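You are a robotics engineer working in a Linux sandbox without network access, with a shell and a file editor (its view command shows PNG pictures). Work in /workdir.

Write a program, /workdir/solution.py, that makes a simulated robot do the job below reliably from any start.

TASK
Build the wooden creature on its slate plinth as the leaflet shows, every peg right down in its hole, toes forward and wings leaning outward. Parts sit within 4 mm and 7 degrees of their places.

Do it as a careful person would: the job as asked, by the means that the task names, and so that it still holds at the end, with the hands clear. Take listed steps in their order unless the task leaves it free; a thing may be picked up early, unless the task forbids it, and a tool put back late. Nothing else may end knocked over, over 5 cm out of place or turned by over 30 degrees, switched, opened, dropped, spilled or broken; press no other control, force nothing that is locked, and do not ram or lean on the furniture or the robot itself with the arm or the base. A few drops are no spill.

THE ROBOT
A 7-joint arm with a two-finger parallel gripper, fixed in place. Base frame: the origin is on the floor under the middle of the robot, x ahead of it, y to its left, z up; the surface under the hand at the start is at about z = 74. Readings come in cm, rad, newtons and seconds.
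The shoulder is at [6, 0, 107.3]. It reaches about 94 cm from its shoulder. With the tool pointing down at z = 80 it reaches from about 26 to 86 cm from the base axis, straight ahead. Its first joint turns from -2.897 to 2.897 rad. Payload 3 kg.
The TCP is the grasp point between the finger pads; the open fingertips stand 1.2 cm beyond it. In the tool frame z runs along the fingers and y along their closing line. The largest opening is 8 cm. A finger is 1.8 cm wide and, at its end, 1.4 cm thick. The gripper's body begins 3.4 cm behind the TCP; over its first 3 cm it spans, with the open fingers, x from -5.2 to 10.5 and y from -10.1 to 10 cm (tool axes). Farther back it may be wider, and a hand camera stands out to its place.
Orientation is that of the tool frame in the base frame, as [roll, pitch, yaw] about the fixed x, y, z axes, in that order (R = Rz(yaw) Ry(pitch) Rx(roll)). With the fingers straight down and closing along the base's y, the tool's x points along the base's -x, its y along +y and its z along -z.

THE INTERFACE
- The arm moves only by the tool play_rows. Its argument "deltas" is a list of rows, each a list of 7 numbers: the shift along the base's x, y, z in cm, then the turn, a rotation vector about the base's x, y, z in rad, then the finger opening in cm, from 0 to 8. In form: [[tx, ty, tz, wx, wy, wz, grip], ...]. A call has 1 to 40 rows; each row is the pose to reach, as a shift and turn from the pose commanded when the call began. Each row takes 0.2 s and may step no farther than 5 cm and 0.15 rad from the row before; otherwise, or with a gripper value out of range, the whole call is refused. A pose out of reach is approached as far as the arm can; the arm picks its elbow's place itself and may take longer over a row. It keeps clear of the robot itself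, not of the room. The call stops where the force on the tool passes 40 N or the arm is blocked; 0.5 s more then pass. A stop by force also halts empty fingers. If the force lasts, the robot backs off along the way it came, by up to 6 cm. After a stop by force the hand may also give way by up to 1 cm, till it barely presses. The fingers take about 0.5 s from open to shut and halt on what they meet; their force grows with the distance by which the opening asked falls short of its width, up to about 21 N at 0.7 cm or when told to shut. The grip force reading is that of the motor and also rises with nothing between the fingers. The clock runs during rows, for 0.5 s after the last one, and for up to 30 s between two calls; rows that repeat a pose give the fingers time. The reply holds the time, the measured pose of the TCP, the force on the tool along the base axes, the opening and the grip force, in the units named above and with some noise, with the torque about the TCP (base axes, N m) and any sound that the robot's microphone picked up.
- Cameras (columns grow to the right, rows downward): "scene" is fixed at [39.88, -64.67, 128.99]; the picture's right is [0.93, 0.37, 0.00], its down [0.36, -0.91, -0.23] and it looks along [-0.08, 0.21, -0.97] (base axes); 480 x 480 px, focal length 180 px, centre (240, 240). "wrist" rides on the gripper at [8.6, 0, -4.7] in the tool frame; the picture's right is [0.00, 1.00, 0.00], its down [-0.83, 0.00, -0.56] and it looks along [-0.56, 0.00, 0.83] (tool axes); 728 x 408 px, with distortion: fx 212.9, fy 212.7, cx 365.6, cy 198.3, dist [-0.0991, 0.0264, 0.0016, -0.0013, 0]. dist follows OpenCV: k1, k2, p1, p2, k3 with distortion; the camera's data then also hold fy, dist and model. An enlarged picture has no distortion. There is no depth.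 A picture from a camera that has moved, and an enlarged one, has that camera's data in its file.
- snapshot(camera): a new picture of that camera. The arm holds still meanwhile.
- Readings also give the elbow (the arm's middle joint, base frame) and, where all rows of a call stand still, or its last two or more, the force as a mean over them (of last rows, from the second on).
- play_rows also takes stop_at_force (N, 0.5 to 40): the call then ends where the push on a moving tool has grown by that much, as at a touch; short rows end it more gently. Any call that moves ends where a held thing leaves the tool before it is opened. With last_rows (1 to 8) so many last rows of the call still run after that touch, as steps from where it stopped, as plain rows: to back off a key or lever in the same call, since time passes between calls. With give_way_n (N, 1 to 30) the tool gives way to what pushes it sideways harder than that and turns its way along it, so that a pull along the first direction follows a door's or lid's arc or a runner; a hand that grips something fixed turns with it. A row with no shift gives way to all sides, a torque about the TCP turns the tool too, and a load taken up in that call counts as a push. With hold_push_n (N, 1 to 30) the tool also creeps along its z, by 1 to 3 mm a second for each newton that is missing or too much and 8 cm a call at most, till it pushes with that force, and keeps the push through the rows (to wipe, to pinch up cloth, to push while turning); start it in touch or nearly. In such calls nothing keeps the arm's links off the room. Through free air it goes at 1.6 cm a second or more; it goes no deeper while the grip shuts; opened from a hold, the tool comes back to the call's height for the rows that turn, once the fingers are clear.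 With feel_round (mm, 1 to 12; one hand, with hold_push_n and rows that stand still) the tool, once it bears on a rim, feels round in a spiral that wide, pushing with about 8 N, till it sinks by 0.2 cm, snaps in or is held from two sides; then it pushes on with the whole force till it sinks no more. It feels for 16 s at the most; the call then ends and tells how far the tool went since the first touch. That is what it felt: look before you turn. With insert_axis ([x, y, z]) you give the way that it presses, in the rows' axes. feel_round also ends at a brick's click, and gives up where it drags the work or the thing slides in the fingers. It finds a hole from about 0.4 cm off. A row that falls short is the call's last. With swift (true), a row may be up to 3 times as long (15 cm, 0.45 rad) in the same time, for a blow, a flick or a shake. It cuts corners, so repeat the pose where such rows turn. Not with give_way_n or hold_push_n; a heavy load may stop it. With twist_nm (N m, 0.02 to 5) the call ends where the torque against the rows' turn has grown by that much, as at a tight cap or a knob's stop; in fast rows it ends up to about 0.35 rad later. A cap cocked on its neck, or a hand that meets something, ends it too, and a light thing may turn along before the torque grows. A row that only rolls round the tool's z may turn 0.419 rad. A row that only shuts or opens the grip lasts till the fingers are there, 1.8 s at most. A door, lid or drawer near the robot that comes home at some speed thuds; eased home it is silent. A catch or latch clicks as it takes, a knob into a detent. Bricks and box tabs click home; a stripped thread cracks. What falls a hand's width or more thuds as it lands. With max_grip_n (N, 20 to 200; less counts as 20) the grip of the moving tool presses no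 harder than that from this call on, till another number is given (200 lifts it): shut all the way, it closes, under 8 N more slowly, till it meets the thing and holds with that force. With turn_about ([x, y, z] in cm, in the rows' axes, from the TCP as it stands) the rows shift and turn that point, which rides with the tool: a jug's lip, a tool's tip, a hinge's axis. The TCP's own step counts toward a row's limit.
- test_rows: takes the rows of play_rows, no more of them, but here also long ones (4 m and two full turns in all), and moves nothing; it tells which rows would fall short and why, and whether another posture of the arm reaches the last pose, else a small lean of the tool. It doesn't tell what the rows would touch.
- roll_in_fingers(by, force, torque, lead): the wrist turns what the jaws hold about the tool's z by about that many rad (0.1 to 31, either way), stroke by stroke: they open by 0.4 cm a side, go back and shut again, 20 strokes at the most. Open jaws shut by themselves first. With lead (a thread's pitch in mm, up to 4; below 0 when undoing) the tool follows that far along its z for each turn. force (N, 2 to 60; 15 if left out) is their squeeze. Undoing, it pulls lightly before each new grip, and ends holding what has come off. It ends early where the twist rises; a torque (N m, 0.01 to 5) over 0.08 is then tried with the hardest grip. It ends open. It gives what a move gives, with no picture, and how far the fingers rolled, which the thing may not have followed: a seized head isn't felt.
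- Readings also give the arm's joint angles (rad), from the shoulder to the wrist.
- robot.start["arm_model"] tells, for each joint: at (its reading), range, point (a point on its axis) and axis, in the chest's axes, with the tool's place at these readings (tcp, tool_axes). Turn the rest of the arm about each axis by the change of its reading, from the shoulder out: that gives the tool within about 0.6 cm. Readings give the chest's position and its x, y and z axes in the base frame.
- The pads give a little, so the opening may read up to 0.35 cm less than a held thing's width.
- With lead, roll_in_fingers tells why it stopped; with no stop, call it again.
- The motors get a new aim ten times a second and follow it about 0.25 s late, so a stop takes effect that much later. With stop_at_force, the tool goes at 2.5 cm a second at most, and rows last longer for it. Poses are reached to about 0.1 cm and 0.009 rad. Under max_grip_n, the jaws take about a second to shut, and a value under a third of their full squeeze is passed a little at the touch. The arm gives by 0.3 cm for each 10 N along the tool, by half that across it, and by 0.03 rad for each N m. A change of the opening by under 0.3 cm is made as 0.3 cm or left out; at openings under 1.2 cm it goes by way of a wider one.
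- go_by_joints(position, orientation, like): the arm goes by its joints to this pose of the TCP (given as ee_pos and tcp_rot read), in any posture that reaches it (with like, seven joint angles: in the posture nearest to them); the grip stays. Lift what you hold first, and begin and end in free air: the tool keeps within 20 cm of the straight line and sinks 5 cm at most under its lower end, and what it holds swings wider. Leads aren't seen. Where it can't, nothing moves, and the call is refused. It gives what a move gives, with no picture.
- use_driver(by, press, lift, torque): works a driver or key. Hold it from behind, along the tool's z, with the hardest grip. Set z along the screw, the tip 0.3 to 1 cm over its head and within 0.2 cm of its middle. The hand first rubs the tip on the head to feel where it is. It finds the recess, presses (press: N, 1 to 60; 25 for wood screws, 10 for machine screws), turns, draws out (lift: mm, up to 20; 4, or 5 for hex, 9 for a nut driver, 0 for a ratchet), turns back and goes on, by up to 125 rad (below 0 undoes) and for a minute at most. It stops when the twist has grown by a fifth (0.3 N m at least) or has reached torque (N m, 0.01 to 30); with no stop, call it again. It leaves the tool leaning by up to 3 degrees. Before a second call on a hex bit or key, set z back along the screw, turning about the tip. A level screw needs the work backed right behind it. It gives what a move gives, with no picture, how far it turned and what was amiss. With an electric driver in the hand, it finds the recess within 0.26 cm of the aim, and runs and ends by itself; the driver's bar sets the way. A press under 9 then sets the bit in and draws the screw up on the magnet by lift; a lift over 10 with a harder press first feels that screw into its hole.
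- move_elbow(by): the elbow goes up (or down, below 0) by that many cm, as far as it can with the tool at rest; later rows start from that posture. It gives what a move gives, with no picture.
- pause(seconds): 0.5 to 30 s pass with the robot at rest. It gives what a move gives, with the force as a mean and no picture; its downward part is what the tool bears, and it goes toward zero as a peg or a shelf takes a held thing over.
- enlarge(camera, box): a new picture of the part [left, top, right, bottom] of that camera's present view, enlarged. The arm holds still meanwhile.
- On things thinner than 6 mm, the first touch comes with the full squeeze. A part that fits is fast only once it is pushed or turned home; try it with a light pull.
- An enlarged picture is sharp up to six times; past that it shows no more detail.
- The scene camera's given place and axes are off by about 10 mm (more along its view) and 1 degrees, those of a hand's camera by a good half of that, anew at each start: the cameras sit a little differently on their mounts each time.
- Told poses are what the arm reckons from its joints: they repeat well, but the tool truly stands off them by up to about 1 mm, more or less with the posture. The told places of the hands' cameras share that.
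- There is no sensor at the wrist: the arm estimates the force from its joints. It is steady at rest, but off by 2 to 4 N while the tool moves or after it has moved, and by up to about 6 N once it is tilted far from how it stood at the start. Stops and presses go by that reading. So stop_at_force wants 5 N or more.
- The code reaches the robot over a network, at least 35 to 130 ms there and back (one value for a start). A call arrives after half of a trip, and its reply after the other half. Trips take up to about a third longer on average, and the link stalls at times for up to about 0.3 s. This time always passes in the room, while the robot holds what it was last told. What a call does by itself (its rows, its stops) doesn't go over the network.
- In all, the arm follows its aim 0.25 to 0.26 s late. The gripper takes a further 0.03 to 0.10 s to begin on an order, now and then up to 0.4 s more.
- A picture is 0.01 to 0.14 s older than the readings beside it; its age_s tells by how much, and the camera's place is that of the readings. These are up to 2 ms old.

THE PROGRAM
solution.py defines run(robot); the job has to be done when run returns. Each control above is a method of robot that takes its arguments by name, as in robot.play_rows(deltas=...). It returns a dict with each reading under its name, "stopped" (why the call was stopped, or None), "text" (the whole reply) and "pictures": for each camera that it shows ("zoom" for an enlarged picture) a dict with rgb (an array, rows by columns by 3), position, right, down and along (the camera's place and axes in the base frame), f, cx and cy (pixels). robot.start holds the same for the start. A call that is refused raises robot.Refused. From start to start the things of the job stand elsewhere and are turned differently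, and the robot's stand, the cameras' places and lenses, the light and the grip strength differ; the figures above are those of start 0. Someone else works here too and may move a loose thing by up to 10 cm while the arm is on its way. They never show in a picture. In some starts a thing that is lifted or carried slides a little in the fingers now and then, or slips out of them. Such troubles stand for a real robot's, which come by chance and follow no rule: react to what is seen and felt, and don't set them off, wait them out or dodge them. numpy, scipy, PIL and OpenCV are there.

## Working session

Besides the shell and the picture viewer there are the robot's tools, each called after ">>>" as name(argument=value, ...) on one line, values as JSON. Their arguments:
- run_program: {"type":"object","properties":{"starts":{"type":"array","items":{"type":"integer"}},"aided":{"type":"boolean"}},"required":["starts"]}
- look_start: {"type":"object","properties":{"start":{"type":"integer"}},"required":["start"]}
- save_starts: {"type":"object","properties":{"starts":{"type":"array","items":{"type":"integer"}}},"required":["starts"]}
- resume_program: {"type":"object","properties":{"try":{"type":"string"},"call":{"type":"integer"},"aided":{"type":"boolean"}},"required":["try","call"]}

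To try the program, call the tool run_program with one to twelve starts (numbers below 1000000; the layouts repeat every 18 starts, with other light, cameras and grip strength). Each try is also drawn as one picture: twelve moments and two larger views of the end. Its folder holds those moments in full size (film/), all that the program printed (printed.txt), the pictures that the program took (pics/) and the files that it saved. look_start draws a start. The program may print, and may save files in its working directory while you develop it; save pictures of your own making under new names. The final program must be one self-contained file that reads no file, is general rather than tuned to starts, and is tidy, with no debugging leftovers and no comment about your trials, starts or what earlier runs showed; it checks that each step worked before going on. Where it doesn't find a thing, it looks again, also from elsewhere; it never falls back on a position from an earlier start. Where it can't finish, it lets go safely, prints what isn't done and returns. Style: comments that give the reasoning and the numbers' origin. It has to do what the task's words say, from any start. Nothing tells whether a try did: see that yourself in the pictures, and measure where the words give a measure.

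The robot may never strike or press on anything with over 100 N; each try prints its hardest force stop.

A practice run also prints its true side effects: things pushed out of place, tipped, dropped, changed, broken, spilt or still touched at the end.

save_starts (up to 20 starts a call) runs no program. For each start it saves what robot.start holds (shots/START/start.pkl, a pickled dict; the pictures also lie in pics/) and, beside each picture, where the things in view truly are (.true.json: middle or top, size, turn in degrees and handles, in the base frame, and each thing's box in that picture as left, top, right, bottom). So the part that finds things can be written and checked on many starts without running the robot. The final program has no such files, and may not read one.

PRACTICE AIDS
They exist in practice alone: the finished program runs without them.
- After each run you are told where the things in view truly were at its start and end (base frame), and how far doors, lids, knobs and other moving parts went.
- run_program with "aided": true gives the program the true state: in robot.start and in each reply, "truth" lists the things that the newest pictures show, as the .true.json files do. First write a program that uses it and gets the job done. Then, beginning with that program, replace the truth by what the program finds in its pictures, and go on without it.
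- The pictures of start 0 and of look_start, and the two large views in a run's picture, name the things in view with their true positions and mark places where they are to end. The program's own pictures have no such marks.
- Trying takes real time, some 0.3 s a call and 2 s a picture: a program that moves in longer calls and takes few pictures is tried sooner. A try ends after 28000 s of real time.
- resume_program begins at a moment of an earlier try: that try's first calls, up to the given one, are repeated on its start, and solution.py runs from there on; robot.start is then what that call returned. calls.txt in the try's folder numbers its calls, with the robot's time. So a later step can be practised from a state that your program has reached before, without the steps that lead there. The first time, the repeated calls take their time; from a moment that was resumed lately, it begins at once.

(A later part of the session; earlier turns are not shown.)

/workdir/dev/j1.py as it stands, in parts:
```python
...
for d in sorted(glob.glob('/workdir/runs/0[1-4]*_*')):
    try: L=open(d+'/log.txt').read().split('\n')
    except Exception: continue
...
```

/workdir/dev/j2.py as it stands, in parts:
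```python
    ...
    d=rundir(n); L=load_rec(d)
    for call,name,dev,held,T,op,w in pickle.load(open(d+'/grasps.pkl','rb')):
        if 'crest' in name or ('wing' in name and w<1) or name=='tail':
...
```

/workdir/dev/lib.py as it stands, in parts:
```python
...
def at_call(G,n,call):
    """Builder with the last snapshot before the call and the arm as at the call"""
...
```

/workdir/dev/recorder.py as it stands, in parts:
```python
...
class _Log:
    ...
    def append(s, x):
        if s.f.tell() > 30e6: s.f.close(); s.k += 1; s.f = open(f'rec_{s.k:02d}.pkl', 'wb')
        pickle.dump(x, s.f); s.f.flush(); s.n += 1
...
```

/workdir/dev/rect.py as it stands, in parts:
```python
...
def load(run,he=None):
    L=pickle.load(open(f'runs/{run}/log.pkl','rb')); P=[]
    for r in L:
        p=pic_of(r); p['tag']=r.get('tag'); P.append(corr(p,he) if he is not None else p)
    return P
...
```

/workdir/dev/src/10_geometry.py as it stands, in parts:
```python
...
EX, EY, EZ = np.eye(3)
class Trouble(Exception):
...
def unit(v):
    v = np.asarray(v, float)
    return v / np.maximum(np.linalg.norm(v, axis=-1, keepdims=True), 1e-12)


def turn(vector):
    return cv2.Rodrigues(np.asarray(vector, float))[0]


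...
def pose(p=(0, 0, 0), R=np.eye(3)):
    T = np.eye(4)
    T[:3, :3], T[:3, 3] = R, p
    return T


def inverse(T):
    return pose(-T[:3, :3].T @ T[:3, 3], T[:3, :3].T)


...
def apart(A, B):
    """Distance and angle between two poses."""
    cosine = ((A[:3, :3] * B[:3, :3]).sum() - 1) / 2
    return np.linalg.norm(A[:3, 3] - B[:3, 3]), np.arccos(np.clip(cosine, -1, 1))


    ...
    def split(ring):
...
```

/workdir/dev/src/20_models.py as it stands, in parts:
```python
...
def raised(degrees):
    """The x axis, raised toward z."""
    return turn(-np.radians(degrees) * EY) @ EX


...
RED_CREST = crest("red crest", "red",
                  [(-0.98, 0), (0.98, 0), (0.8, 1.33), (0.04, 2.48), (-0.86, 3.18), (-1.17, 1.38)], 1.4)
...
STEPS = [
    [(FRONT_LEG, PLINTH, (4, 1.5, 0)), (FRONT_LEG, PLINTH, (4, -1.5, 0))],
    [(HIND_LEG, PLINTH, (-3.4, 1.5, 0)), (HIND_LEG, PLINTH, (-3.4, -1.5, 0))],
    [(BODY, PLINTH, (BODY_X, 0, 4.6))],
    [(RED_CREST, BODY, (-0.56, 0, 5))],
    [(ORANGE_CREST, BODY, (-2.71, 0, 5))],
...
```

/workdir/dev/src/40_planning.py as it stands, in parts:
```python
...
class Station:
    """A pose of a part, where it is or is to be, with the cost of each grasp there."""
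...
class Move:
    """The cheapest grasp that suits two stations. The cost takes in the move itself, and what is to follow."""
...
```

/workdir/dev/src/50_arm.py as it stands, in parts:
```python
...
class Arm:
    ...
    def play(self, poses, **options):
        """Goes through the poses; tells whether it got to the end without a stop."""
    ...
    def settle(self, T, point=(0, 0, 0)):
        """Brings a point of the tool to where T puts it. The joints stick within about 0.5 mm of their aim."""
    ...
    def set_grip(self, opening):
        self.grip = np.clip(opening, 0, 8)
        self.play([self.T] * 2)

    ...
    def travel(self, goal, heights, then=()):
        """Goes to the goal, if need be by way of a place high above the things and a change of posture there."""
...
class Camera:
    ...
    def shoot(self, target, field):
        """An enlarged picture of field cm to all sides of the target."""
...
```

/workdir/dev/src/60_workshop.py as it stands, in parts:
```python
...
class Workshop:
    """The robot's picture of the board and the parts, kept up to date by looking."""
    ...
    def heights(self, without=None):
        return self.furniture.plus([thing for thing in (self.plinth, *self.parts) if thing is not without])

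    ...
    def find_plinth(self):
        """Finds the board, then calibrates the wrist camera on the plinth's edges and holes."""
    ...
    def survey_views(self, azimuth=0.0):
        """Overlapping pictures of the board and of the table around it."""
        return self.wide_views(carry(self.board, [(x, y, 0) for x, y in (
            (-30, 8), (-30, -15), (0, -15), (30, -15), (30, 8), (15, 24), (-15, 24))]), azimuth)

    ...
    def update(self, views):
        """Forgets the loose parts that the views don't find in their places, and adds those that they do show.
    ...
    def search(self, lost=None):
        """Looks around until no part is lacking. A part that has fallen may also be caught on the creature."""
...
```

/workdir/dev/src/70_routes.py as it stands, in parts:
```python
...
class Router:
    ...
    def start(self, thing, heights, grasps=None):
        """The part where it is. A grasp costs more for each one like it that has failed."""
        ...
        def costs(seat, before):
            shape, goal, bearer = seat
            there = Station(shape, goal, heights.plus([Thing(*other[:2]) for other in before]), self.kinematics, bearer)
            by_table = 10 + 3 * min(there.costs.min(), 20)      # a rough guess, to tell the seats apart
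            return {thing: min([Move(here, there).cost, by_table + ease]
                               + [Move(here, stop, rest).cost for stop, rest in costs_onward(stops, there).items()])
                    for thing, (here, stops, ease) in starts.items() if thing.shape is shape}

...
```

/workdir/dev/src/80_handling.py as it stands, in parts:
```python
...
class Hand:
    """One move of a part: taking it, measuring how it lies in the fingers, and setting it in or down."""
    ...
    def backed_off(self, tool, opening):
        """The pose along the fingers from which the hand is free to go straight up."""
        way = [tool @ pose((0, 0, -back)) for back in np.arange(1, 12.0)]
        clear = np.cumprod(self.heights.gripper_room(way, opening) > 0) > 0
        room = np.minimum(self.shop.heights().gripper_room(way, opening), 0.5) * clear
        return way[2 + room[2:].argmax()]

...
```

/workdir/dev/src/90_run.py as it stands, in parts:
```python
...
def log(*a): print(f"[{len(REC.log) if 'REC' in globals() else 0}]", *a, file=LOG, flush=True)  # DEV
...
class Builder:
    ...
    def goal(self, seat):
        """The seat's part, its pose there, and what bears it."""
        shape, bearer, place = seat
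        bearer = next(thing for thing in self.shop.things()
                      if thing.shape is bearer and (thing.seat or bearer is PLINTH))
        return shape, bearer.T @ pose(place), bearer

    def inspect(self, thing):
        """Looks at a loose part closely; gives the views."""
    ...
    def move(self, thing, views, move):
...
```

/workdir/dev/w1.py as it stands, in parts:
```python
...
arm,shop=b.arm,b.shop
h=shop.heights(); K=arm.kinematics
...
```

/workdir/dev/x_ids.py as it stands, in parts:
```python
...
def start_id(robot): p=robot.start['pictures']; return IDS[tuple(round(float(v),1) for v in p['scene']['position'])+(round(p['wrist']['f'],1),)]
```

>>> run_program(starts=[220,223,224,231,233,235])

```text
start 220: the program ran to its end; ended at 1365 s after 1049 calls; force stops 0; side effects: none; picture: runs/046_start220/film.png
truly, at the start (base frame, cm): slim front leg middle [70.9, -1.2, 75.3], turned -178.0 degrees; slim front leg middle [76.7, 10.9, 75.3], turned 24.0 degrees; big hind leg middle [80.7, -22.6, 78.0], turned 84.0 degrees; big hind leg middle [78.1, -0.7, 78.0], turned 79.0 degrees; creature body middle [56.0, -28.5, 77.1], turned -90.0 degrees; creature neck middle [67.4, 26.4, 75.8], turned 68.0 degrees; plumed tail middle [75.0, -23.8, 79.7], turned -90.0 degrees; red crest middle [65.0, -40.1, 77.1], turned -90.0 degrees; left wing middle [82.4, -31.5, 74.7], turned 179.0 degrees; right wing middle [80.6, 21.9, 75.1], turned -4.0 degrees; yellow ruff middle [56.0, 17.5, 75.9], turned -90.0 degrees; creature head middle [55.0, 9.5, 76.3], turned -169.0 degrees; cream horn middle [51.7, 24.8, 75.3], turned -55.0 degrees; cream horn middle [71.6, 15.9, 75.3], turned -176.0 degrees; slate plinth middle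 [58.5, -8.0, 75.9], turned -90.0 degrees
truly, at the end (base frame, cm): slim front leg middle [57.0, -3.9, 79.4], turned -89.0 degrees; slim front leg middle [60.0, -3.9, 79.4], turned -90.0 degrees; big hind leg middle [57.0, -11.4, 79.4], turned -90.0 degrees; creature body middle [58.5, -8.1, 84.3], turned -90.0 degrees; creature neck middle [58.5, -3.0, 88.5], turned -91.0 degrees; plumed tail middle [58.4, -15.7, 90.0], turned -90.0 degrees; red crest middle [58.5, -8.8, 87.5], turned -91.0 degrees; orange crest middle [58.5, -10.9, 87.0], turned -91.0 degrees; left wing middle [55.7, -8.7, 89.8], turned -90.0 degrees; right wing middle [61.3, -8.8, 89.8], turned -91.0 degrees; yellow ruff middle [58.6, -2.1, 90.4], turned -90.0 degrees; creature head middle [58.6, -0.6, 92.4], turned -90.0 degrees; cream horn middle [57.5, -2.3, 95.3], turned -47.0 degrees; cream horn middle [59.6, -2.3, 95.3], turned 67.0 degrees; slate plinth middle [58.5, -8.0, 75.9], turned -90.0 degrees; model parts board middle [66.0, -8.0, 75.2], turned -90.0 degrees
Setback: the arm was stopped on its way (stopped in row 4: the held thing left the tool; the commanded pose is now the measured one)
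Setback: the front leg slipped out of the fingers
Setback: the arm was stopped on its way (stopped in row 7: the held thing left the tool; the commanded pose is now the measured one)
The creature is built.
wall 1613 cpu 178 MB 387

start 223: the program ran to its end; ended at 1186 s after 938 calls; force stops 0; side effects: none; picture: runs/046_start223/film.png
truly, at the start (base frame, cm): slim front leg middle [75.9, -10.3, 75.3], turned -74.0 degrees; slim front leg middle [70.7, 27.4, 75.3], turned 85.0 degrees; big hind leg middle [68.8, -25.7, 78.0], turned 88.0 degrees; big hind leg middle [70.7, -2.7, 78.0], turned -100.0 degrees; creature body middle [56.0, -28.5, 77.1], turned -90.0 degrees; creature neck middle [79.0, 10.4, 75.8], turned 5.0 degrees; plumed tail middle [75.0, -23.8, 79.7], turned -90.0 degrees; red crest middle [65.0, -40.1, 77.1], turned -90.0 degrees; orange crest middle [56.0, -40.5, 76.6], turned -90.0 degrees; left wing middle [69.9, -32.4, 74.9], turned 9.0 degrees; right wing middle [68.4, 12.5, 74.9], turned -126.0 degrees; yellow ruff middle [56.0, 17.5, 75.9], turned -90.0 degrees; creature head middle [45.6, 22.1, 75.7], turned 9.0 degrees; cream horn middle [45.7, 29.9, 74.7], turned 96.0 degrees; slate plinth middle [58.5, -8.0, 75.9], turned -90.0 degrees; model parts board middle [66.0, -8.0, 75.2], turned -90.0 degrees
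truly, at the end (base frame, cm): slim front leg middle [57.0, -3.9, 79.4], turned -90.0 degrees; big hind leg middle [57.0, -11.4, 79.4], turned -90.0 degrees; creature body middle [58.5, -8.1, 84.3], turned -90.0 degrees; creature neck middle [58.5, -3.0, 88.5], turned -90.0 degrees; plumed tail middle [58.5, -15.7, 90.0], turned -90.0 degrees; red crest middle [58.6, -8.8, 87.5], turned -90.0 degrees; orange crest middle [58.5, -10.9, 87.0], turned -90.0 degrees; left wing middle [55.7, -8.7, 89.8], turned -90.0 degrees; right wing middle [61.4, -8.7, 89.8], turned -90.0 degrees; yellow ruff middle [58.5, -2.0, 90.4], turned -90.0 degrees; creature head middle [58.5, -0.6, 92.4], turned -90.0 degrees; cream horn middle [59.5, -2.3, 95.3], turned -33.0 degrees; cream horn middle [57.5, -2.3, 95.3], turned 38.0 degrees; slate plinth middle [58.5, -8.0, 75.9], turned -90.0 degrees; model parts board middle [66.0, -8.0, 75.2], turned -90.0 degrees; creature leaflet middle [93.1, -3.1, 87.3], turned -91.0 degrees
The creature is built.
wall 1371 cpu 131 MB 338

start 224: the program ran to its end; ended at 1401 s after 1023 calls; force stops 0; side effects: none; picture: runs/046_start224/film.png
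truly, at the start (base frame, cm): slim front leg middle [73.2, 38.3, 75.3], turned 78.0 degrees; slim front leg middle [69.6, 58.9, 75.3], turned 134.0 degrees; big hind leg middle [66.3, 27.8, 78.0], turned 97.0 degrees; big hind leg middle [70.4, 10.4, 78.0], turned -72.0 degrees; creature body middle [56.0, 6.4, 77.1], turned -90.0 degrees; creature neck middle [78.3, 48.9, 75.8], turned -93.0 degrees; plumed tail middle [75.0, 11.2, 79.7], turned -90.0 degrees; red crest middle [65.0, -5.1, 77.1], turned -90.0 degrees; left wing middle [80.5, 8.7, 74.7], turned -46.0 degrees; right wing middle [65.9, 50.9, 76.2], turned -30.0 degrees; yellow ruff middle [56.0, 52.5, 75.9], turned -90.0 degrees; creature head middle [58.7, 40.9, 76.3], turned -38.0 degrees; cream horn middle [42.8, 58.1, 74.7], turned 116.0 degrees; cream horn middle [79.6, 44.0, 75.3], turned 18.0 degrees; folded red t-shirt middle [60.0, -26.5, 77.1], turned -89.0 degrees; folded red t-shirt middle [61.0, -26.1, 75.0], turned -91.0 degrees
truly, at the end (base frame, cm): slim front leg middle [56.9, 31.1, 79.4], turned -90.0 degrees; big hind leg middle [56.9, 23.6, 79.4], turned -90.0 degrees; creature body middle [58.4, 27.0, 84.3], turned -90.0 degrees; creature neck middle [58.4, 32.0, 88.5], turned -90.0 degrees; plumed tail middle [58.4, 19.3, 90.0], turned -90.0 degrees; red crest middle [58.4, 26.2, 87.5], turned -90.0 degrees; orange crest middle [58.4, 24.1, 87.0], turned -90.0 degrees; left wing middle [55.6, 26.3, 89.8], turned -90.0 degrees; right wing middle [61.2, 26.2, 89.8], turned -90.0 degrees; yellow ruff middle [58.5, 33.0, 90.4], turned -90.0 degrees; creature head middle [58.5, 34.5, 92.4], turned -90.0 degrees; cream horn middle [57.4, 32.8, 95.3], turned 50.0 degrees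; cream horn middle [59.5, 32.8, 95.3], turned 70.0 degrees; slate plinth middle [58.5, 27.0, 75.9], turned -90.0 degrees; model parts board middle [66.0, 27.0, 75.2], turned -90.0 degrees
The creature is built.
wall 1557 cpu 164 MB 395

start 231: the program ran to its end; ended at 1080 s after 872 calls; force stops 0; side effects: none; picture: runs/046_start231/film.png
truly, at the start (base frame, cm): slim front leg middle [71.5, 0.1, 75.3], turned -130.0 degrees; slim front leg middle [61.2, 15.9, 75.3], turned 156.0 degrees; big hind leg middle [67.7, -18.7, 78.0], turned 86.0 degrees; big hind leg middle [68.2, -10.5, 78.0], turned -11.0 degrees; creature body middle [56.0, -23.5, 77.1], turned -90.0 degrees; creature neck middle [72.7, 15.6, 75.8], turned 150.0 degrees; plumed tail middle [75.0, -18.8, 79.7], turned -90.0 degrees; red crest middle [65.0, -35.1, 77.1], turned -90.0 degrees; orange crest middle [56.0, -35.6, 76.6], turned -90.0 degrees; left wing middle [81.5, -28.0, 74.6], turned -134.0 degrees; right wing middle [62.3, 26.1, 75.1], turned -13.0 degrees; yellow ruff middle [56.0, 22.5, 75.9], turned -90.0 degrees; creature head middle [45.4, 12.0, 75.7], turned -136.0 degrees; cream horn middle [55.3, 16.1, 75.3], turned 165.0 degrees; cream horn middle [80.8, 33.1, 75.3], turned 152.0 degrees; slate plinth middle [58.5, -3.0, 75.9], turned -90.0 degrees
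truly, at the end (base frame, cm): slim front leg middle [57.0, 1.1, 79.4], turned -90.0 degrees; creature body middle [58.5, -3.1, 84.3], turned -90.0 degrees; creature neck middle [58.5, 2.0, 88.5], turned -90.0 degrees; plumed tail middle [58.5, -10.7, 90.0], turned -90.0 degrees; red crest middle [58.5, -3.8, 87.5], turned -90.0 degrees; orange crest middle [58.5, -5.9, 87.0], turned -90.0 degrees; left wing middle [55.7, -3.7, 89.8], turned -90.0 degrees; right wing middle [61.3, -3.7, 89.8], turned -90.0 degrees; yellow ruff middle [58.5, 2.9, 90.4], turned -90.0 degrees; creature head middle [58.4, 4.4, 92.4], turned -90.0 degrees; cream horn middle [59.5, 2.7, 95.3], turned -137.0 degrees; cream horn middle [57.4, 2.7, 95.3], turned 40.0 degrees; slate plinth middle [58.5, -3.0, 75.9], turned -90.0 degrees; model parts board middle [66.0, -3.0, 75.2], turned -90.0 degrees
The creature is built.
wall 1191 cpu 110 MB 316

start 233: the program ran to its end; ended at 2970 s after 2471 calls; force stops 1, the hardest at 134 N; side effects: model body on the floor; picture: runs/046_start233/film.png
truly, at the start (base frame, cm): slim front leg middle [75.1, 0.4, 75.3], turned 85.0 degrees; slim front leg middle [70.3, 36.1, 75.3], turned -86.0 degrees; big hind leg middle [69.3, -3.0, 78.0], turned 49.0 degrees; big hind leg middle [71.5, 10.2, 78.0], turned -10.0 degrees; creature body middle [56.0, -13.6, 77.1], turned -90.0 degrees; creature neck middle [70.4, 40.9, 75.8], turned -69.0 degrees; plumed tail middle [75.0, -8.8, 79.7], turned -90.0 degrees; red crest middle [65.0, -25.1, 77.1], turned -90.0 degrees; orange crest middle [56.0, -25.6, 76.6], turned -90.0 degrees; left wing middle [72.6, -15.5, 74.9], turned -34.0 degrees; right wing middle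 [81.5, 44.8, 75.2], turned -61.0 degrees; yellow ruff middle [56.0, 32.5, 75.9], turned -90.0 degrees; creature head middle [38.8, 32.5, 75.7], turned -122.0 degrees; cream horn middle [49.3, 21.2, 74.7], turned -78.0 degrees; cream horn middle [77.7, 28.1, 75.3], turned -96.0 degrees; slate plinth middle [58.5, 7.0, 75.9], turned -90.0 degrees
truly, at the end (base frame, cm): slim front leg middle [53.0, 12.9, 79.4], turned -97.0 degrees; slim front leg middle [56.0, 12.6, 79.4], turned -96.0 degrees; big hind leg middle [55.2, 5.0, 79.4], turned -96.0 degrees; big hind leg middle [52.2, 5.4, 79.4], turned -96.0 degrees; creature neck middle [69.9, 41.2, 75.8], turned -74.0 degrees; plumed tail middle [75.0, -8.4, 79.7], turned -88.0 degrees; red crest middle [65.6, -25.0, 77.1], turned -88.0 degrees; orange crest middle [56.7, -25.8, 76.6], turned -88.0 degrees; left wing middle [64.2, -15.2, 76.0], turned -41.0 degrees; right wing middle [81.5, 44.4, 74.8], turned -65.0 degrees; yellow ruff middle [54.9, 34.3, 75.7], turned -95.0 degrees; creature head middle [38.8, 32.5, 75.7], turned -122.0 degrees; cream horn middle [48.6, 20.9, 74.7], turned -115.0 degrees; slate plinth middle [54.1, 8.6, 75.9], turned -96.0 degrees; model parts board middle [65.4, 7.1, 75.2], turned -88.0 degrees
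Setback: the arm was stopped on its way up (stopped in row 17: the held thing left the tool; the commanded pose is now the measured one)
Setback: the arm was stopped on its way (stopped in row 4: the held thing left the tool; the commanded pose is now the measured one)
Setback: the hand was jolted as it closed on the red crest
Setback: the body is not where it was
Setback: the body is not to be found
Setback: the body is not to be found
Setback: the body is not to be found
Setback: the body is not to be found
Setback: the body is not to be found
Setback: the body is not to be found
Setback: the body is not to be found
Setback: the body is not to be found
Setback: the body is not to be found
Setback: the body is not to be found
Not built in: body, red crest, orange crest, tail, neck, left wing, right wing, ruff, head, horn, horn.
wall 2955 cpu 794 MB 374

start 235: the program ran to its end; ended at 1831 s after 1279 calls; force stops 0; side effects: none; picture: runs/046_start235/film.png
truly, at the start (base frame, cm): slim front leg middle [70.0, 7.7, 75.3], turned 116.0 degrees; slim front leg middle [82.7, 42.1, 75.0], turned -170.0 degrees; big hind leg middle [65.8, 18.2, 78.0], turned 94.0 degrees; big hind leg middle [79.8, -5.1, 78.0], turned -34.0 degrees; creature body middle [56.0, -8.6, 77.1], turned -90.0 degrees; creature neck middle [68.6, 37.1, 75.8], turned 179.0 degrees; plumed tail middle [75.0, -3.8, 79.7], turned -90.0 degrees; red crest middle [65.0, -20.1, 77.1], turned -90.0 degrees; orange crest middle [56.0, -20.6, 76.6], turned -90.0 degrees; left wing middle [70.1, -16.0, 74.9], turned 0.0 degrees; right wing middle [71.7, 50.9, 75.0], turned -135.0 degrees; yellow ruff middle [56.0, 37.5, 75.9], turned -90.0 degrees; creature head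 middle [55.5, 50.8, 76.1], turned -138.0 degrees; cream horn middle [45.2, 26.7, 74.7], turned 67.0 degrees; cream horn middle [79.4, 48.4, 75.3], turned 46.0 degrees; slate plinth middle [58.5, 12.0, 75.9], turned -90.0 degrees
truly, at the end (base frame, cm): big hind leg middle [60.0, 8.6, 79.4], turned -90.0 degrees; big hind leg middle [57.0, 8.5, 79.4], turned -90.0 degrees; creature body middle [58.5, 12.0, 84.3], turned -89.0 degrees; creature neck middle [58.5, 17.0, 88.5], turned -89.0 degrees; plumed tail middle [58.6, 4.3, 90.0], turned -89.0 degrees; red crest middle [58.5, 11.2, 87.5], turned -89.0 degrees; orange crest middle [58.5, 9.1, 87.0], turned -90.0 degrees; left wing middle [55.7, 11.3, 89.8], turned -89.0 degrees; right wing middle [61.3, 11.3, 89.8], turned -89.0 degrees; yellow ruff middle [58.5, 18.0, 90.4], turned -89.0 degrees; creature head middle [58.4, 19.4, 92.4], turned -88.0 degrees; cream horn middle [59.5, 17.8, 95.3], turned 47.0 degrees; cream horn middle [57.4, 17.7, 95.3], turned 14.0 degrees; slate plinth middle [58.5, 12.0, 75.9], turned -90.0 degrees; model parts board middle [66.0, 12.0, 75.2], turned -90.0 degrees; creature leaflet middle [93.5, 17.0, 87.3], turned -90.0 degrees
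Setback: the fingers did not close on the front leg as they should
Setback: the arm was stopped on its way (stopped in row 13: the held thing left the tool; the commanded pose is now the measured one)
The creature is built.
wall 1986 cpu 330 MB 462
```

```bash
cd /workdir; grep -n -B8 -A12 "jolted" runs/046_start233/log.txt | cut -c1-220; cd dev; cat > j3.py <<'EOF'
from top import *
import glob
for d in sorted(glob.glob('/workdir/runs/0*_*')):
    try: Gs=pickle.load(open(d+'/grasps.pkl','rb'))
    except Exception: continue
    lg=open(d+'/log.txt').read().split('\n')
    for call,name,dev,held,T,op,w in Gs:
        if name=='red crest':
            tr=[l for l in lg if 'TROUBLE' in l and call<=int(l[1:l.index(']')])<=call+5]
            sh=[l for l in lg if l.startswith(f'[{call}]   shut')]
            I=inverse(held)
            print(d[-12:],I[:3,3].round(2),'z',I[:2,2].round(3),'y',I[:3,1].round(3),sh[0].split('shut')[1] if sh else '',tr[0][-50:] if tr else '')
EOF
OMP_NUM_THREADS=1 python j3.py
```

```text
208-[539] inspect [ 65.1 -25.1  77.2] 3 [('red crest', 0.83)]
209-[539]   moved by ([0.01, -0.03, 0.03], [-0.009, -0.003, 0.018]) [ 65.08 -25.05  77.18]
210-[539] MOVE red crest 3.1 p0 w0.7 g0.3 t1/0 c0.1/0.1 body
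211-[543]     elbow [0.25 0.25 0.  ] [0.03 0.  ] 
212-[545]   before grasp 0.82 ([0.0, 0.05, 0.0], [0.009, -0.001, -0.004])
213-[551]   at grasp ([-0.08, -0.03, 0.08], [-0.005, -0.005, 0.006]) [ 1.2 -0.2 -1.8]
214-[552]     !! heard: thud
215-[552]   shut 5.08 0.68 [ 1.3  0.9 -0.9]
216:[552] TROUBLE the hand was jolted as it closed on the red crest
217-[553]     !! heard: thud, thud
218-[559]     elbow [0.49 0.49 0.07] [0.01 0.  ] 
219-[563]     elbow [0.92 0.92 0.52] [0. 0.] 
220-[566]   slid [(0.05, [-0.29, 0.13], -0.024), (0.25, [1.58, 4.87], -0.109), (0.14, [3.77, 4.62], -0.113), (0.19, [1.27, 2.0], -0.105), (0.1, [1.98, 7.34], -0.206)]
221-[566] FOLLOW plinth 6.15
222-[566]   slid [(0.25, [-0.03, 0.07], 0.003), (0.88, [-0.24, 0.58], 0.037), (0.41, [2.84, 0.64], 0.037), (0.42, [-2.77, 0.45], 0.037), (0.32, [-4.45, 0.37], 0.037)]
223-[566] FOLLOW board 2.08
224-[569]     elbow [0.73 0.03 0.04] [0.06 0.  ] 
225-[576]   slid [(0.2, [0.08, -0.03], -0.002), (0.36, [0.07, -0.41], -0.002), (0.09, [-0.59, 0.62], 0.352), (0.07, [-0.31, 0.58], 0.373), (0.08, [0.01, 0.58], 0.352)]
226-[582]     elbow [-0.27 -0.27 -0.  ] [0.02 0.  ] 
227-[586]     elbow [-0.18 -0.18 -0.01] [0.01 0.  ] 
228-[599]     elbow [-0.53 -0.09 -0.08] [0.04 0.  ] 
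/020_start20 [-0.1   0.1   1.97] z [0.004 0.   ] y [-0.003  1.     0.   ]  0.65 0.68 [ 3.9 -1.2 -0.5] 
/020_start23 [-0.1  -0.02  1.96] z [ 0.004 -0.   ] y [ 0.003  1.    -0.   ]  0.64 0.68 [0.  0.2 0.1] 
/020_start24 [-0.12  0.04  1.92] z [ 0.003 -0.001] y [-0.001  1.    -0.001]  0.71 0.68 [-0.8 -2.8  0. ] 
/020_start25 [-0.15 -0.02  1.97] z [-0.004 -0.004] y [-0.001  1.    -0.004]  0.69 0.68 [-0.5  0.2  0.1] 
/020_start26 [-0.1   0.02  1.95] z [-0.005 -0.005] y [-0.006  1.    -0.005]  0.71 0.68 [-2.1 -0.7  1.1] 
/020_start27 [-0.11  0.03  1.93] z [ 0.005 -0.006] y [ 0.003  1.    -0.006]  0.7 0.68 [ 1.2 -1.2 -0.4] 
/021_start11 [-0.08  0.02  1.96] z [ 0.003 -0.   ] y [ 0.003 -1.     0.   ]  0.7 0.68 [1.9 0.1 0.5] 
/021_start12 [-0.1   0.08  2.02] z [-0.001 -0.002] y [-0.006  1.    -0.002]  0.71 0.68 [0.  1.1 0.2] 
/021_start13 [-0.05  0.02  1.97] z [ 0.004 -0.   ] y [-0.003  1.    -0.   ]  0.7 0.68 [ 1.9 -0.9 -0.6] 
/021_start15 [-0.11 -0.    1.97] z [-0.001 -0.002] y [-0.001  1.    -0.002]  0.7 0.68 [-1.2 -0.2  0.6] 
/021_start17 [-0.11  0.03  1.96] z [-0.001  0.003] y [0.002 1.    0.003]  0.66 0.68 [ 1.1 -0.3  0.9] 
/021_start23 [-0.06 -0.    1.98] z [-0.003  0.003] y [-0.005  1.     0.003]  0.7 0.68 [-0.3 -0.3  0.4] 
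/032_start19 [-0.07  0.01  1.96] z [0.005 0.006] y [-0.001  1.     0.006]  0.71 0.68 [ 0.9 -1.4  2.2] 
/032_start28 [-0.1  -0.02  1.94] z [ 0.003 -0.003] y [ 0.001  1.    -0.003]  0.7 0.68 [ 1.3 -0.2  3. ] 
/032_start32 [-0.15 -0.04  1.85] z [-0.001  0.001] y [0.005 1.    0.001]  0.69 0.68 [-3.5 -0.2  1.9] 
/032_start34 [-0.08  0.02  1.94] z [0.002 0.003] y [-0.002  1.     0.003]  0.62 0.68 [ 9.8 -1.3  1.8] [477] TROUBLE the body is not where it was
/032_start35 [-0.12  0.01  1.96] z [-0.003 -0.002] y [-0.001  1.    -0.002]  0.68 0.68 [ 3.  -1.3 -0.3] 
/032_start42 [-0.13  0.03  1.93] z [-0.006  0.002] y [0.001 1.    0.002]  0.7 0.68 [-0.8  0.1  0.3] 
/033_start37 [-0.11  0.03  1.91] z [0.004 0.001] y [-0.004  1.     0.001]  0.69 0.68 [-0.2 -4.2 -0.9] 
/033_start40 [-0.08  0.02  1.93] z [-0.004 -0.002] y [ 0.001  1.    -0.002]  0.7 0.68 [1.1 0.9 1.7] 
/033_start41 [-0.13 -0.02  1.93] z [ 0.006 -0.003] y [-0.     1.    -0.003]  0.65 0.68 [ 1.  -2.  -0.6] 
/033_start44 [-0.08  0.02  1.95] z [-0.     0.005] y [-0.003  1.     0.005]  0.7 0.68 [ 3.2 -2.  -1.2] 
/033_start52 [-0.07  0.01  1.89] z [0.001 0.002] y [ 0.001 -1.    -0.002]  0.69 0.68 [ 0.8 -0.3 -0.3] 
/033_start53 [-0.19 -0.03  1.89] z [-0.004 -0.001] y [-0.001  1.    -0.001]  0.7 0.68 [-3.4 -0.2  0. ] 
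/037_start37 [-0.15 -0.09  2.  ] z [-0.001  0.005] y [0.003 1.    0.005]  0.69 0.68 [-0.1 -2.6 -0.5] 
/037_start44 [-0.13  0.02  1.88] z [0.001 0.001] y [-0.006  1.     0.001]  0.7 0.68 [ 0.6 -1.9 -0.8] 
/037_start52 [-0.09  0.    2.02] z [-0.003 -0.002] y [-0.002 -1.     0.002]  0.66 0.68 [ 0.1 -1.7  1. ] 
/037_start53 [-0.09 -0.06  1.93] z [-0.     0.005] y [0.    1.    0.005]  0.7 0.68 [-2.9  0.1 -0.1] 
/037_start60 [-0.07  0.02  2.01] z [0.003 0.004] y [-0.001  1.     0.004]  0.7 0.68 [-0.2  0.9 -0.7] 
/037_start67 [-0.11 -0.03  1.93] z [-0.002 -0.   ] y [ 0.002  1.    -0.   ]  0.7 0.68 [-3.5  1.9  2.6] 
/038_start70 [-0.09 -0.    1.94] z [0.001 0.004] y [0.004 1.    0.004]  0.71 0.68 [-0.8  0.1 -1.4] 
/038_start72 [-0.12  0.01  1.87] z [-0.003 -0.001] y [ 0.001  1.    -0.001]  0.7 0.68 [-0.5 -2.4  1.1] 
/038_start74 [-0.1   0.01  1.92] z [ 0.001 -0.   ] y [ 0.001  1.    -0.   ]  0.7 0.68 [-0.2  0.2 -0.8] 
/038_start76 [-0.07 -0.01  1.92] z [-0.005 -0.   ] y [ 0. -1.  0.]  0.7 0.68 [-0.7 -1.7  0. ] 
/038_start77 [-0.08  0.06  1.98] z [0.    0.003] y [-0.     1.     0.003]  0.71 0.68 [1.  0.3 0.8] 
/038_start82 [-0.01 -0.09  1.99] z [0.001 0.001] y [-0.004 -1.    -0.001]  0.7 0.68 [2.7 0.2 0.8] 
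/039_start75 [-0.12 -0.02  1.94] z [ 0.001 -0.001] y [-0.005  1.    -0.001]  0.7 0.68 [ 0.1 -1.6  0.2] 
/039_start79 [-0.07 -0.01  1.93] z [-0.002 -0.005] y [-0.006  1.    -0.005]  0.63 0.68 [-1.8 -2.5  0.9] 
/039_start81 [-0.11 -0.02  1.94] z [-0.003  0.004] y [-0.004  1.     0.004]  0.7 0.68 [-0.4 -0.1  1.9] 
/039_start83 [-0.16 -0.04  1.98] z [-0.005  0.003] y [-0.    -1.    -0.003]  0.69 0.68 [-2.   1.3 -1. ] 
/039_start84 [-0.08 -0.03  1.94] z [-0.002  0.   ] y [-0.002  1.     0.   ]  0.7 0.68 [0.5 0.5 2.2] 
/039_start86 [-0.15  0.04  1.84] z [-0.001  0.001] y [0.002 1.    0.001]  0.72 0.68 [0.4 1.3 0.2] 
040_start101 [-0.09  0.06  1.91] z [ 0.004 -0.001] y [-0.002  1.    -0.001]  0.7 0.68 [-1.2  1.   0.9] 
040_start106 [-0.07 -0.01  1.94] z [0.005 0.001] y [0.001 1.    0.001]  0.7 0.68 [-3.2  1.5  1.4] 
040_start107 [-0.16 -0.03  1.97] z [-0.004  0.001] y [0.004 1.    0.001]  0.7 0.68 [-0.4  0.   0.1] 
040_start109 [-0.11  0.02  1.87] z [-0.     0.004] y [-0.     1.     0.004]  0.7 0.68 [-0.2 -3.   0.9]  the hand was jolted as it closed on the red crest
040_start109 [-0.18  0.02  2.06] z [0.135 0.003] y [-0.007 -1.    -0.004]  0.7 0.68 [1.6 1.2 0. ] 
/040_start87 [-0.17 -0.04  1.86] z [0.004 0.002] y [-0.002  1.     0.002]  0.7 0.68 [ 0.4 -0.2 -0.4] 
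/040_start93 [-0.13 -0.01  1.95] z [-0.003  0.004] y [-0.001  1.     0.004]  0.7 0.68 [-2.  -1.8  0.3] 
044_start217 [-0.11  0.02  1.91] z [-0.008  0.002] y [0.001 1.    0.002]  0.69 0.68 [-0.2  0.   0.4] 
045_start215 [-0.12  0.03  1.95] z [ 0.003 -0.002] y [ 0.001  1.    -0.002]  0.7 0.68 [-1.8  0.  -0.8] 
045_start218 [-0.1   0.01  1.91] z [ 0.004 -0.002] y [ 0.001  1.    -0.002]  0.68 0.68 [-10.7   0.1   6. ]  the hand was jolted as it closed on the red crest
045_start218 [-0.25 -0.05  2.02] z [0.129 0.001] y [-0.003 -1.    -0.002]  0.68 0.68 [-1.9  0.9  0.6] 
045_start219 [-0.11 -0.04  1.94] z [-0.002 -0.002] y [ 0.     1.    -0.002]  0.68 0.68 [ 0.4  0.3 -0.1] 
045_start220 [-0.08  0.02  1.91] z [ 0.004 -0.004] y [ 0.002 -1.     0.004]  0.68 0.68 [1.9 0.  1. ] 
045_start221 [-0.07  0.    1.93] z [-0.003  0.002] y [0.002 1.    0.002]  0.7 0.68 [ 0.3 -0.4  0.9] 
045_start222 [-0.09  0.01  1.95] z [-0.002 -0.005] y [-0.001  1.    -0.005]  0.7 0.68 [0.  0.  0.3] 
046_start220 [-0.09 -0.03  1.94] z [-0.001  0.003] y [0.002 1.    0.003]  0.65 0.68 [ 0.  -0.8 -1.7] 
046_start223 [-0.09  0.03  1.92] z [-0.003 -0.002] y [ 0.001  1.    -0.002]  0.7 0.68 [0.1 0.2 0.2] 
046_start224 [-0.1   0.01  1.9 ] z [0.    0.001] y [0.001 1.    0.001]  0.7 0.68 [-1.4  0.2  0. ] 
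046_start231 [-0.11  0.09  1.92] z [-0.003  0.004] y [0.005 1.    0.004]  0.7 0.68 [ 0.7 -0.6  1.1] 
046_start233 [-0.02 -0.03  1.86] z [0.005 0.005] y [0.006 1.    0.005]  5.08 0.68 [ 1.3  0.9 -0.9]  the hand was jolted as it closed on the red crest
046_start235 [-0.16  0.01  1.89] z [0.    0.005] y [-0.003  1.     0.005]  0.7 0.68 [ 1.  -0.6 -1. ] 
```

```bash
cd /workdir/dev; cat x_ids.py | cut -c1-300; cat build.sh; sed -n 1,36p src/20_models.py; grep -n "PAD_X\b.*=\|PAD_Z.*=" src/*.py | head; cat > g9.py <<'EOF'
from top import *
b=at_call(G,'46:233',530); shop=b.shop
t=next(p for p in shop.parts if p.shape is RED_CREST); H=shop.heights(without=t)
seat=STEPS[3][0]; shape,goal,bearer=b.goal(seat); print(shape.name)
here=b.router.start(t,H); there=Station(shape,goal,H,b.arm.kinematics,bearer); g=here.grasps
c=g.costs+here.costs+there.costs
for p in (0,1):
    idx=np.flatnonzero(g.dev_pinches==p); idx=idx[np.argsort(c[idx])][:40 if p==0 else 6]
    for k in idx:
        if g.poses[k][1,1]>-0.5: print(p,round(c[k],2),g.poses[k][:3,3].round(2),g.poses[k][:3,2].round(2),round(g.widths[k],2),g.costs[k].round(2),here.costs[k].round(2),there.costs[k].round(2))
EOF
OMP_NUM_THREADS=1 python g9.py
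```

```text
IDS={(39.9, -64.7, 129.0, 212.9): 0, (22.2, -48.6, 145.6, 212.9): 1, (40.5, -63.9, 129.5, 212.9): 2, (5.7, 49.1, 145.3, 212.9): 3, (22.7, -49.3, 145.4, 212.9): 4, (22.3, 49.1, 145.3, 212.9): 5, (5.6, -64.0, 145.5, 212.9): 6, (40.5, -49.0, 129.4, 212.9): 7, (5.9, 64.2, 129.6, 212.9): 8, (5.8, 49.4, 1
def start_id(robot): p=robot.start['pictures']; return IDS[tuple(round(float(v),1) for v in p['scene']['position'])+(round(p['wrist']['f'],1),)]
#!/bin/bash
# build.sh [final|extra.py]
cd /workdir
if [ "$1" = final ]; then cat dev/src/*.py | grep -v '# DEV$' | cat -s | python -c "
import sys,re; s=sys.stdin.read(); s=re.sub(r'\n+(?=(class |def |# -----|@))(?<!\n\n\n)',lambda m:'\n\n\n' if len(m.group(0))>1 else m.group(0),s); s=re.sub(r'(# -{20,} .*)\n+',r'\1\n\n',s); sys.stdout.write(s)" > solution.py
else cat dev/src/*.py dev/recorder.py > solution.py; [ -n "$1" ] && cat "$1" >> solution.py; fi
python -c "import ast;ast.parse(open('solution.py').read())" && wc -l solution.py
# ---------------------------------------------------------------------------- the kit, as measured in close-ups

TABLE, MAT, PLINTH_HEIGHT = 74.0, 74.6, 2.6
PLAY = 0.08                     # a hole is so much wider than its peg
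LEAN = 0.286                    # a wing leans outward by 16 degrees from its peg


def part(shape, rests, pinches, peg_length=0.0, pale=None):
    """Adds how a part may lie (ways down, the steady ones first) and where it may be pinched.

    A pinch is a point, the closing line through it and a cost: 0 for broad parallel faces.
    """
    shape.done(pale=pale)
    shape.peg_length, shape.pinches = peg_length, pinches
    shape.steady = {"body": 5, "head": 4}.get(shape.name, 2)
    settled = [shape.resting(down) for down in rests]
    shape.rests = [s if s @ down > 0.7 else down for s, down in zip(settled, rests)]
    return shape


def raised(degrees):
    """The x axis, raised toward z."""
    return turn(-np.radians(degrees) * EY) @ EX


def wing(name, side):
    shape = Shape(name, "purple").plate(
        [(-1.26, 0), (1.28, 0), (1.4, 1.89), (0.91, 4.36), (-0.09, 6.5), (-2.3, 7.7), (-5.32, 7.88), (-4.29, 6.4),
         (-4.67, 5.04), (-3.28, 4.7), (-3.18, 3.23), (-1.89, 2.8), (-1.29, 1.28)], 0.6, lean=side * LEAN)
    normal = unit(EY - side * LEAN * EZ)
    return part(shape.peg(1.8, 0.6, 0, -1.8), (EY, -EY),
                [((x, side * LEAN * z, z), line, cost) for x, z, line, cost in (
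                    (-0.2, 4.2, normal, 0), (-1.0, 5.6, normal, 0),
                    (0, 0.9, EX, 0.4), (-1.1, 3.9, raised(7), 0.4))], 1.8)


src/20_models.py:175:PAD_X, PAD_Z, EYE = 0.9, (-0.5, 1.2), (8.6, 0, -4.7)
red crest
0 0.57 [-0.1   0.    1.94] [ 0.  0. -1.] 0.68 0.34 0.11 0.11
0 0.58 [-0.35  0.    1.94] [ 0.  0. -1.] 0.68 0.36 0.11 0.11
0 0.61 [-0.27  0.    1.96] [-0.13  0.   -0.99] 0.68 0.36 0.13 0.12
0 0.62 [-0.35  0.    2.09] [ 0.  0. -1.] 0.68 0.4 0.11 0.11
0 0.62 [-0.1   0.    2.09] [ 0.  0. -1.] 0.68 0.4 0.11 0.11
0 0.62 [0.15 0.   1.94] [ 0.  0. -1.] 0.68 0.4 0.11 0.11
0 0.63 [-0.35  0.    2.24] [ 0.  0. -1.] 0.68 0.45 0.07 0.11
0 0.63 [-0.35  0.    2.39] [ 0.  0. -1.] 0.68 0.49 0.07 0.07
0 0.63 [-0.1   0.    2.24] [ 0.  0. -1.] 0.68 0.45 0.07 0.11
0 0.63 [-0.1   0.    2.39] [ 0.  0. -1.] 0.68 0.5 0.07 0.07
0 0.64 [-0.2   0.    2.08] [ 0.13  0.   -0.99] 0.68 0.39 0.13 0.12
0 0.65 [-0.25  0.    2.11] [-0.13  0.   -0.99] 0.68 0.4 0.13 0.12
0 0.65 [-0.24  0.    2.38] [ 0.13  0.   -0.99] 0.68 0.49 0.08 0.08
0 0.65 [-0.45  0.    2.05] [ 0.13  0.   -0.99] 0.68 0.4 0.13 0.12
0 0.65 [-0.    0.    2.08] [-0.13  0.   -0.99] 0.68 0.4 0.13 0.12
0 0.66 [0.07 0.   1.96] [ 0.13  0.   -0.99] 0.68 0.41 0.13 0.12
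0 0.66 [-0.21  0.    2.41] [-0.13  0.   -0.99] 0.68 0.49 0.08 0.08
0 0.67 [-0.1   0.    1.69] [ 0.  0. -1.] 0.68 0.27 0.2 0.2
0 0.67 [-0.6   0.    1.94] [ 0.  0. -1.] 0.68 0.45 0.11 0.11
0 0.67 [0.15 0.   2.09] [ 0.  0. -1.] 0.68 0.45 0.11 0.11
0 0.67 [-0.18  0.    1.93] [ 0.13  0.   -0.99] 0.68 0.34 0.13 0.21
0 0.68 [0.04 0.   2.38] [-0.13  0.   -0.99] 0.68 0.52 0.08 0.08
0 0.68 [-0.15  0.    1.68] [ 0.13  0.   -0.99] 0.68 0.26 0.21 0.21
0 0.69 [-0.02  0.    1.93] [-0.13  0.   -0.99] 0.68 0.35 0.13 0.21
0 0.69 [-0.6   0.    2.39] [ 0.  0. -1.] 0.68 0.55 0.07 0.07
0 0.69 [0.15 0.   2.24] [ 0.  0. -1.] 0.68 0.51 0.07 0.11
0 0.69 [-0.22  0.    2.23] [ 0.13  0.   -0.99] 0.68 0.44 0.13 0.12
0 0.69 [-0.52  0.    2.  ] [-0.13  0.   -0.99] 0.68 0.44 0.13 0.12
0 0.69 [-0.05  0.    1.68] [-0.13  0.   -0.99] 0.68 0.26 0.21 0.21
1 2.36 [-0.22  0.    1.83] [ 0.1   0.   -0.99] 1.96 1.9 0.23 0.23
1 2.37 [-0.22  0.25  1.83] [ 0.1   0.   -0.99] 1.96 1.91 0.23 0.23
1 2.37 [-0.22 -0.25  1.83] [ 0.1   0.   -0.99] 1.96 1.91 0.23 0.23
1 2.41 [-0.2   0.    1.68] [ 0.1   0.   -0.99] 1.96 1.74 0.23 0.43
1 2.42 [-0.2  -0.25  1.68] [ 0.1   0.   -0.99] 1.96 1.76 0.23 0.43
1 2.42 [-0.2   0.25  1.68] [ 0.1   0.   -0.99] 1.96 1.76 0.23 0.43
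```

```bash
cd /workdir/dev; cat > j4.py <<'EOF'
from top import *
import glob
for d in sorted(glob.glob('/workdir/runs/0*_*')):
    try: Gs=pickle.load(open(d+'/grasps.pkl','rb'))
    except Exception: continue
    lg=open(d+'/log.txt').read().split('\n')
    for call,name,dev,held,T,op,w in Gs:
        if 'wing' in name and w<1 or (d.endswith('021_start17') and abs(call-479)<4):
            tr=[l for l in lg if ('TROUBLE' in l or '!!' in l) and call<=int(l[1:l.index(']')])<=call+5]
            sh=[l for l in lg if l.startswith(f'[{call}]   shut')]
            I=inverse(held)
            print(d[-12:],call,name[:1],I[[0,2],3].round(2),'z',I[0,2].round(2),tr[0][-30:] if tr else '')
EOF
OMP_NUM_THREADS=1 python j4.py > /tmp/j4.txt; wc -l /tmp/j4.txt; awk 'NF>8 || /021_start23|021_start17/' /tmp/j4.txt; python - <<'EOF'
import re,collections
c=collections.Counter()
for l in open('/tmp/j4.txt'):
    m=re.search(r'(\w) \[\s*(\S+)\s+(\S+?)\s*\] z (\S+)',l); c[(m.group(1),round(float(m.group(2))*2)/2,round(float(m.group(3))*2)/2)]+=1
print(c.most_common())
EOF
cat ../runs/027_*/printed.txt | cut -c1-200
```

```text
71 /tmp/j4.txt
/021_start17 480 t [-4.18  5.18] z 0.0 he tail did not come up freely
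/021_start23 594 l [-0.06  4.94] z -0.5 [594]     !! heard: thud, thud
/033_start52 696 l [-0.2   5.19] z -0.5 [700]     !! heard: thud
/039_start81 601 l [-1.29  6.24] z 0.38 ft wing did not come up freely
040_start109 960 l [-1.    5.93] z 0.13 ft wing did not come up freely
045_start218 678 l [-0.17  5.08] z 0.0 ft wing did not come up freely
[(('l', -1.0, 6.0), 24), (('l', 0.0, 5.0), 19), (('l', 0.0, 4.5), 11), (('r', 0.0, 4.5), 5), (('r', -1.0, 6.0), 3), (('l', -1.5, 6.0), 2), (('r', -1.0, 6.5), 2), (('l', -0.5, 4.5), 2), (('t', -4.0, 5.0), 1), (('r', 0.5, 4.5), 1), (('l', 0.5, 5.0), 1)]
slow 80 [-0.05  0.02 -0.13]  [1.0, -0.8, -1.8] 0.58 False
slow 81 [-0.    0.03  0.11]  [1.0, -0.8, -1.1] 0.0 True
slow 93 [0.08 0.01 0.13]  [0.5, -0.3, -1.3] 0.0 False
slow [0.02 0.07 0.12 0.15]
```

```bash
cd /workdir/dev; cat > x_close3.py <<'EOF'
def _run(robot):
    sid=start_id(robot); name,shape,place,line,appr,width=MODES[sid]
    shop=Workshop(robot); b=Builder(shop); arm=shop.arm; shop.find_plinth(); shop.update(shop.survey_views())
    t=next(p for p in shop.parts if p.shape is shape); rng=np.random.default_rng(sid)
    views=b.inspect(t); H=shop.heights(without=t)
    here=b.router.start(t,H); h=Hand(shop,t,Move(here,here))
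    line=unit(np.array(line,float)); appr=unit(np.array(appr,float)-line*(line@appr))
    tool=t.T@pose(place,np.c_[np.cross(line,appr),line,appr])
    op=width+1.6; arm.set_grip(op); arm.travel(h.backed_off(tool,op),shop.heights(),[tool]); arm.move(tool,.3,stop_at_force=7); arm.settle(tool)
    shop.camera.shoot(t.middle,4); D=[];F=[]
    for n in range(1,N+1):
        P=tool@pose(rng.normal(0,1,3).clip(-2,2)*(.06,.04,.05),turn(rng.normal(0,.004,3)))
        arm.grip=op; arm.play([arm.T,P@pose((0,0,-.3)),P]); a,f=arm.T,arm.force
        arm.set_grip(0); d=apart(a,arm.T)[0]; D.append(d); F.append(np.linalg.norm(arm.force-f))
        if arm.stopped or abs(arm.opening-width)>.3 or d>.3 or F[-1]>9:
            print('JOLT',n,round(float(d),2),round(float(F[-1]),1),arm.opening,(arm.stopped or '')[55:72],(inverse(t.T)@a)[:3,3].round(2)); break
    arm.set_grip(op); arm.move(h.backed_off(arm.T,op),.4,stop_at_force=10)
    print(name,'closings',n,np.percentile(D,[50,95,100]).round(2),np.percentile(F,[50,95,100]).round(1))
EOF
cat > x_m.py <<'EOF'
N=200
_A=('deep',RED_CREST,(-.1,0,1.6),EY,-EZ,.68); _B=('high',RED_CREST,(-.37,0,2.55),EY,-EZ,.68); _C=('edge',RED_CREST,(-.22,0,1.83),raised(6),-EZ,1.96)
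MODES={3:_A,4:_A,5:_B,6:_B,7:_C,13:_C}
EOF
cat x_ids.py x_close3.py x_m.py > /tmp/x.py; grep -n "_run" recorder.py; ./build.sh /tmp/x.py
```

```text
5:_run = run
54:        else: _run(r)
2777 solution.py
```

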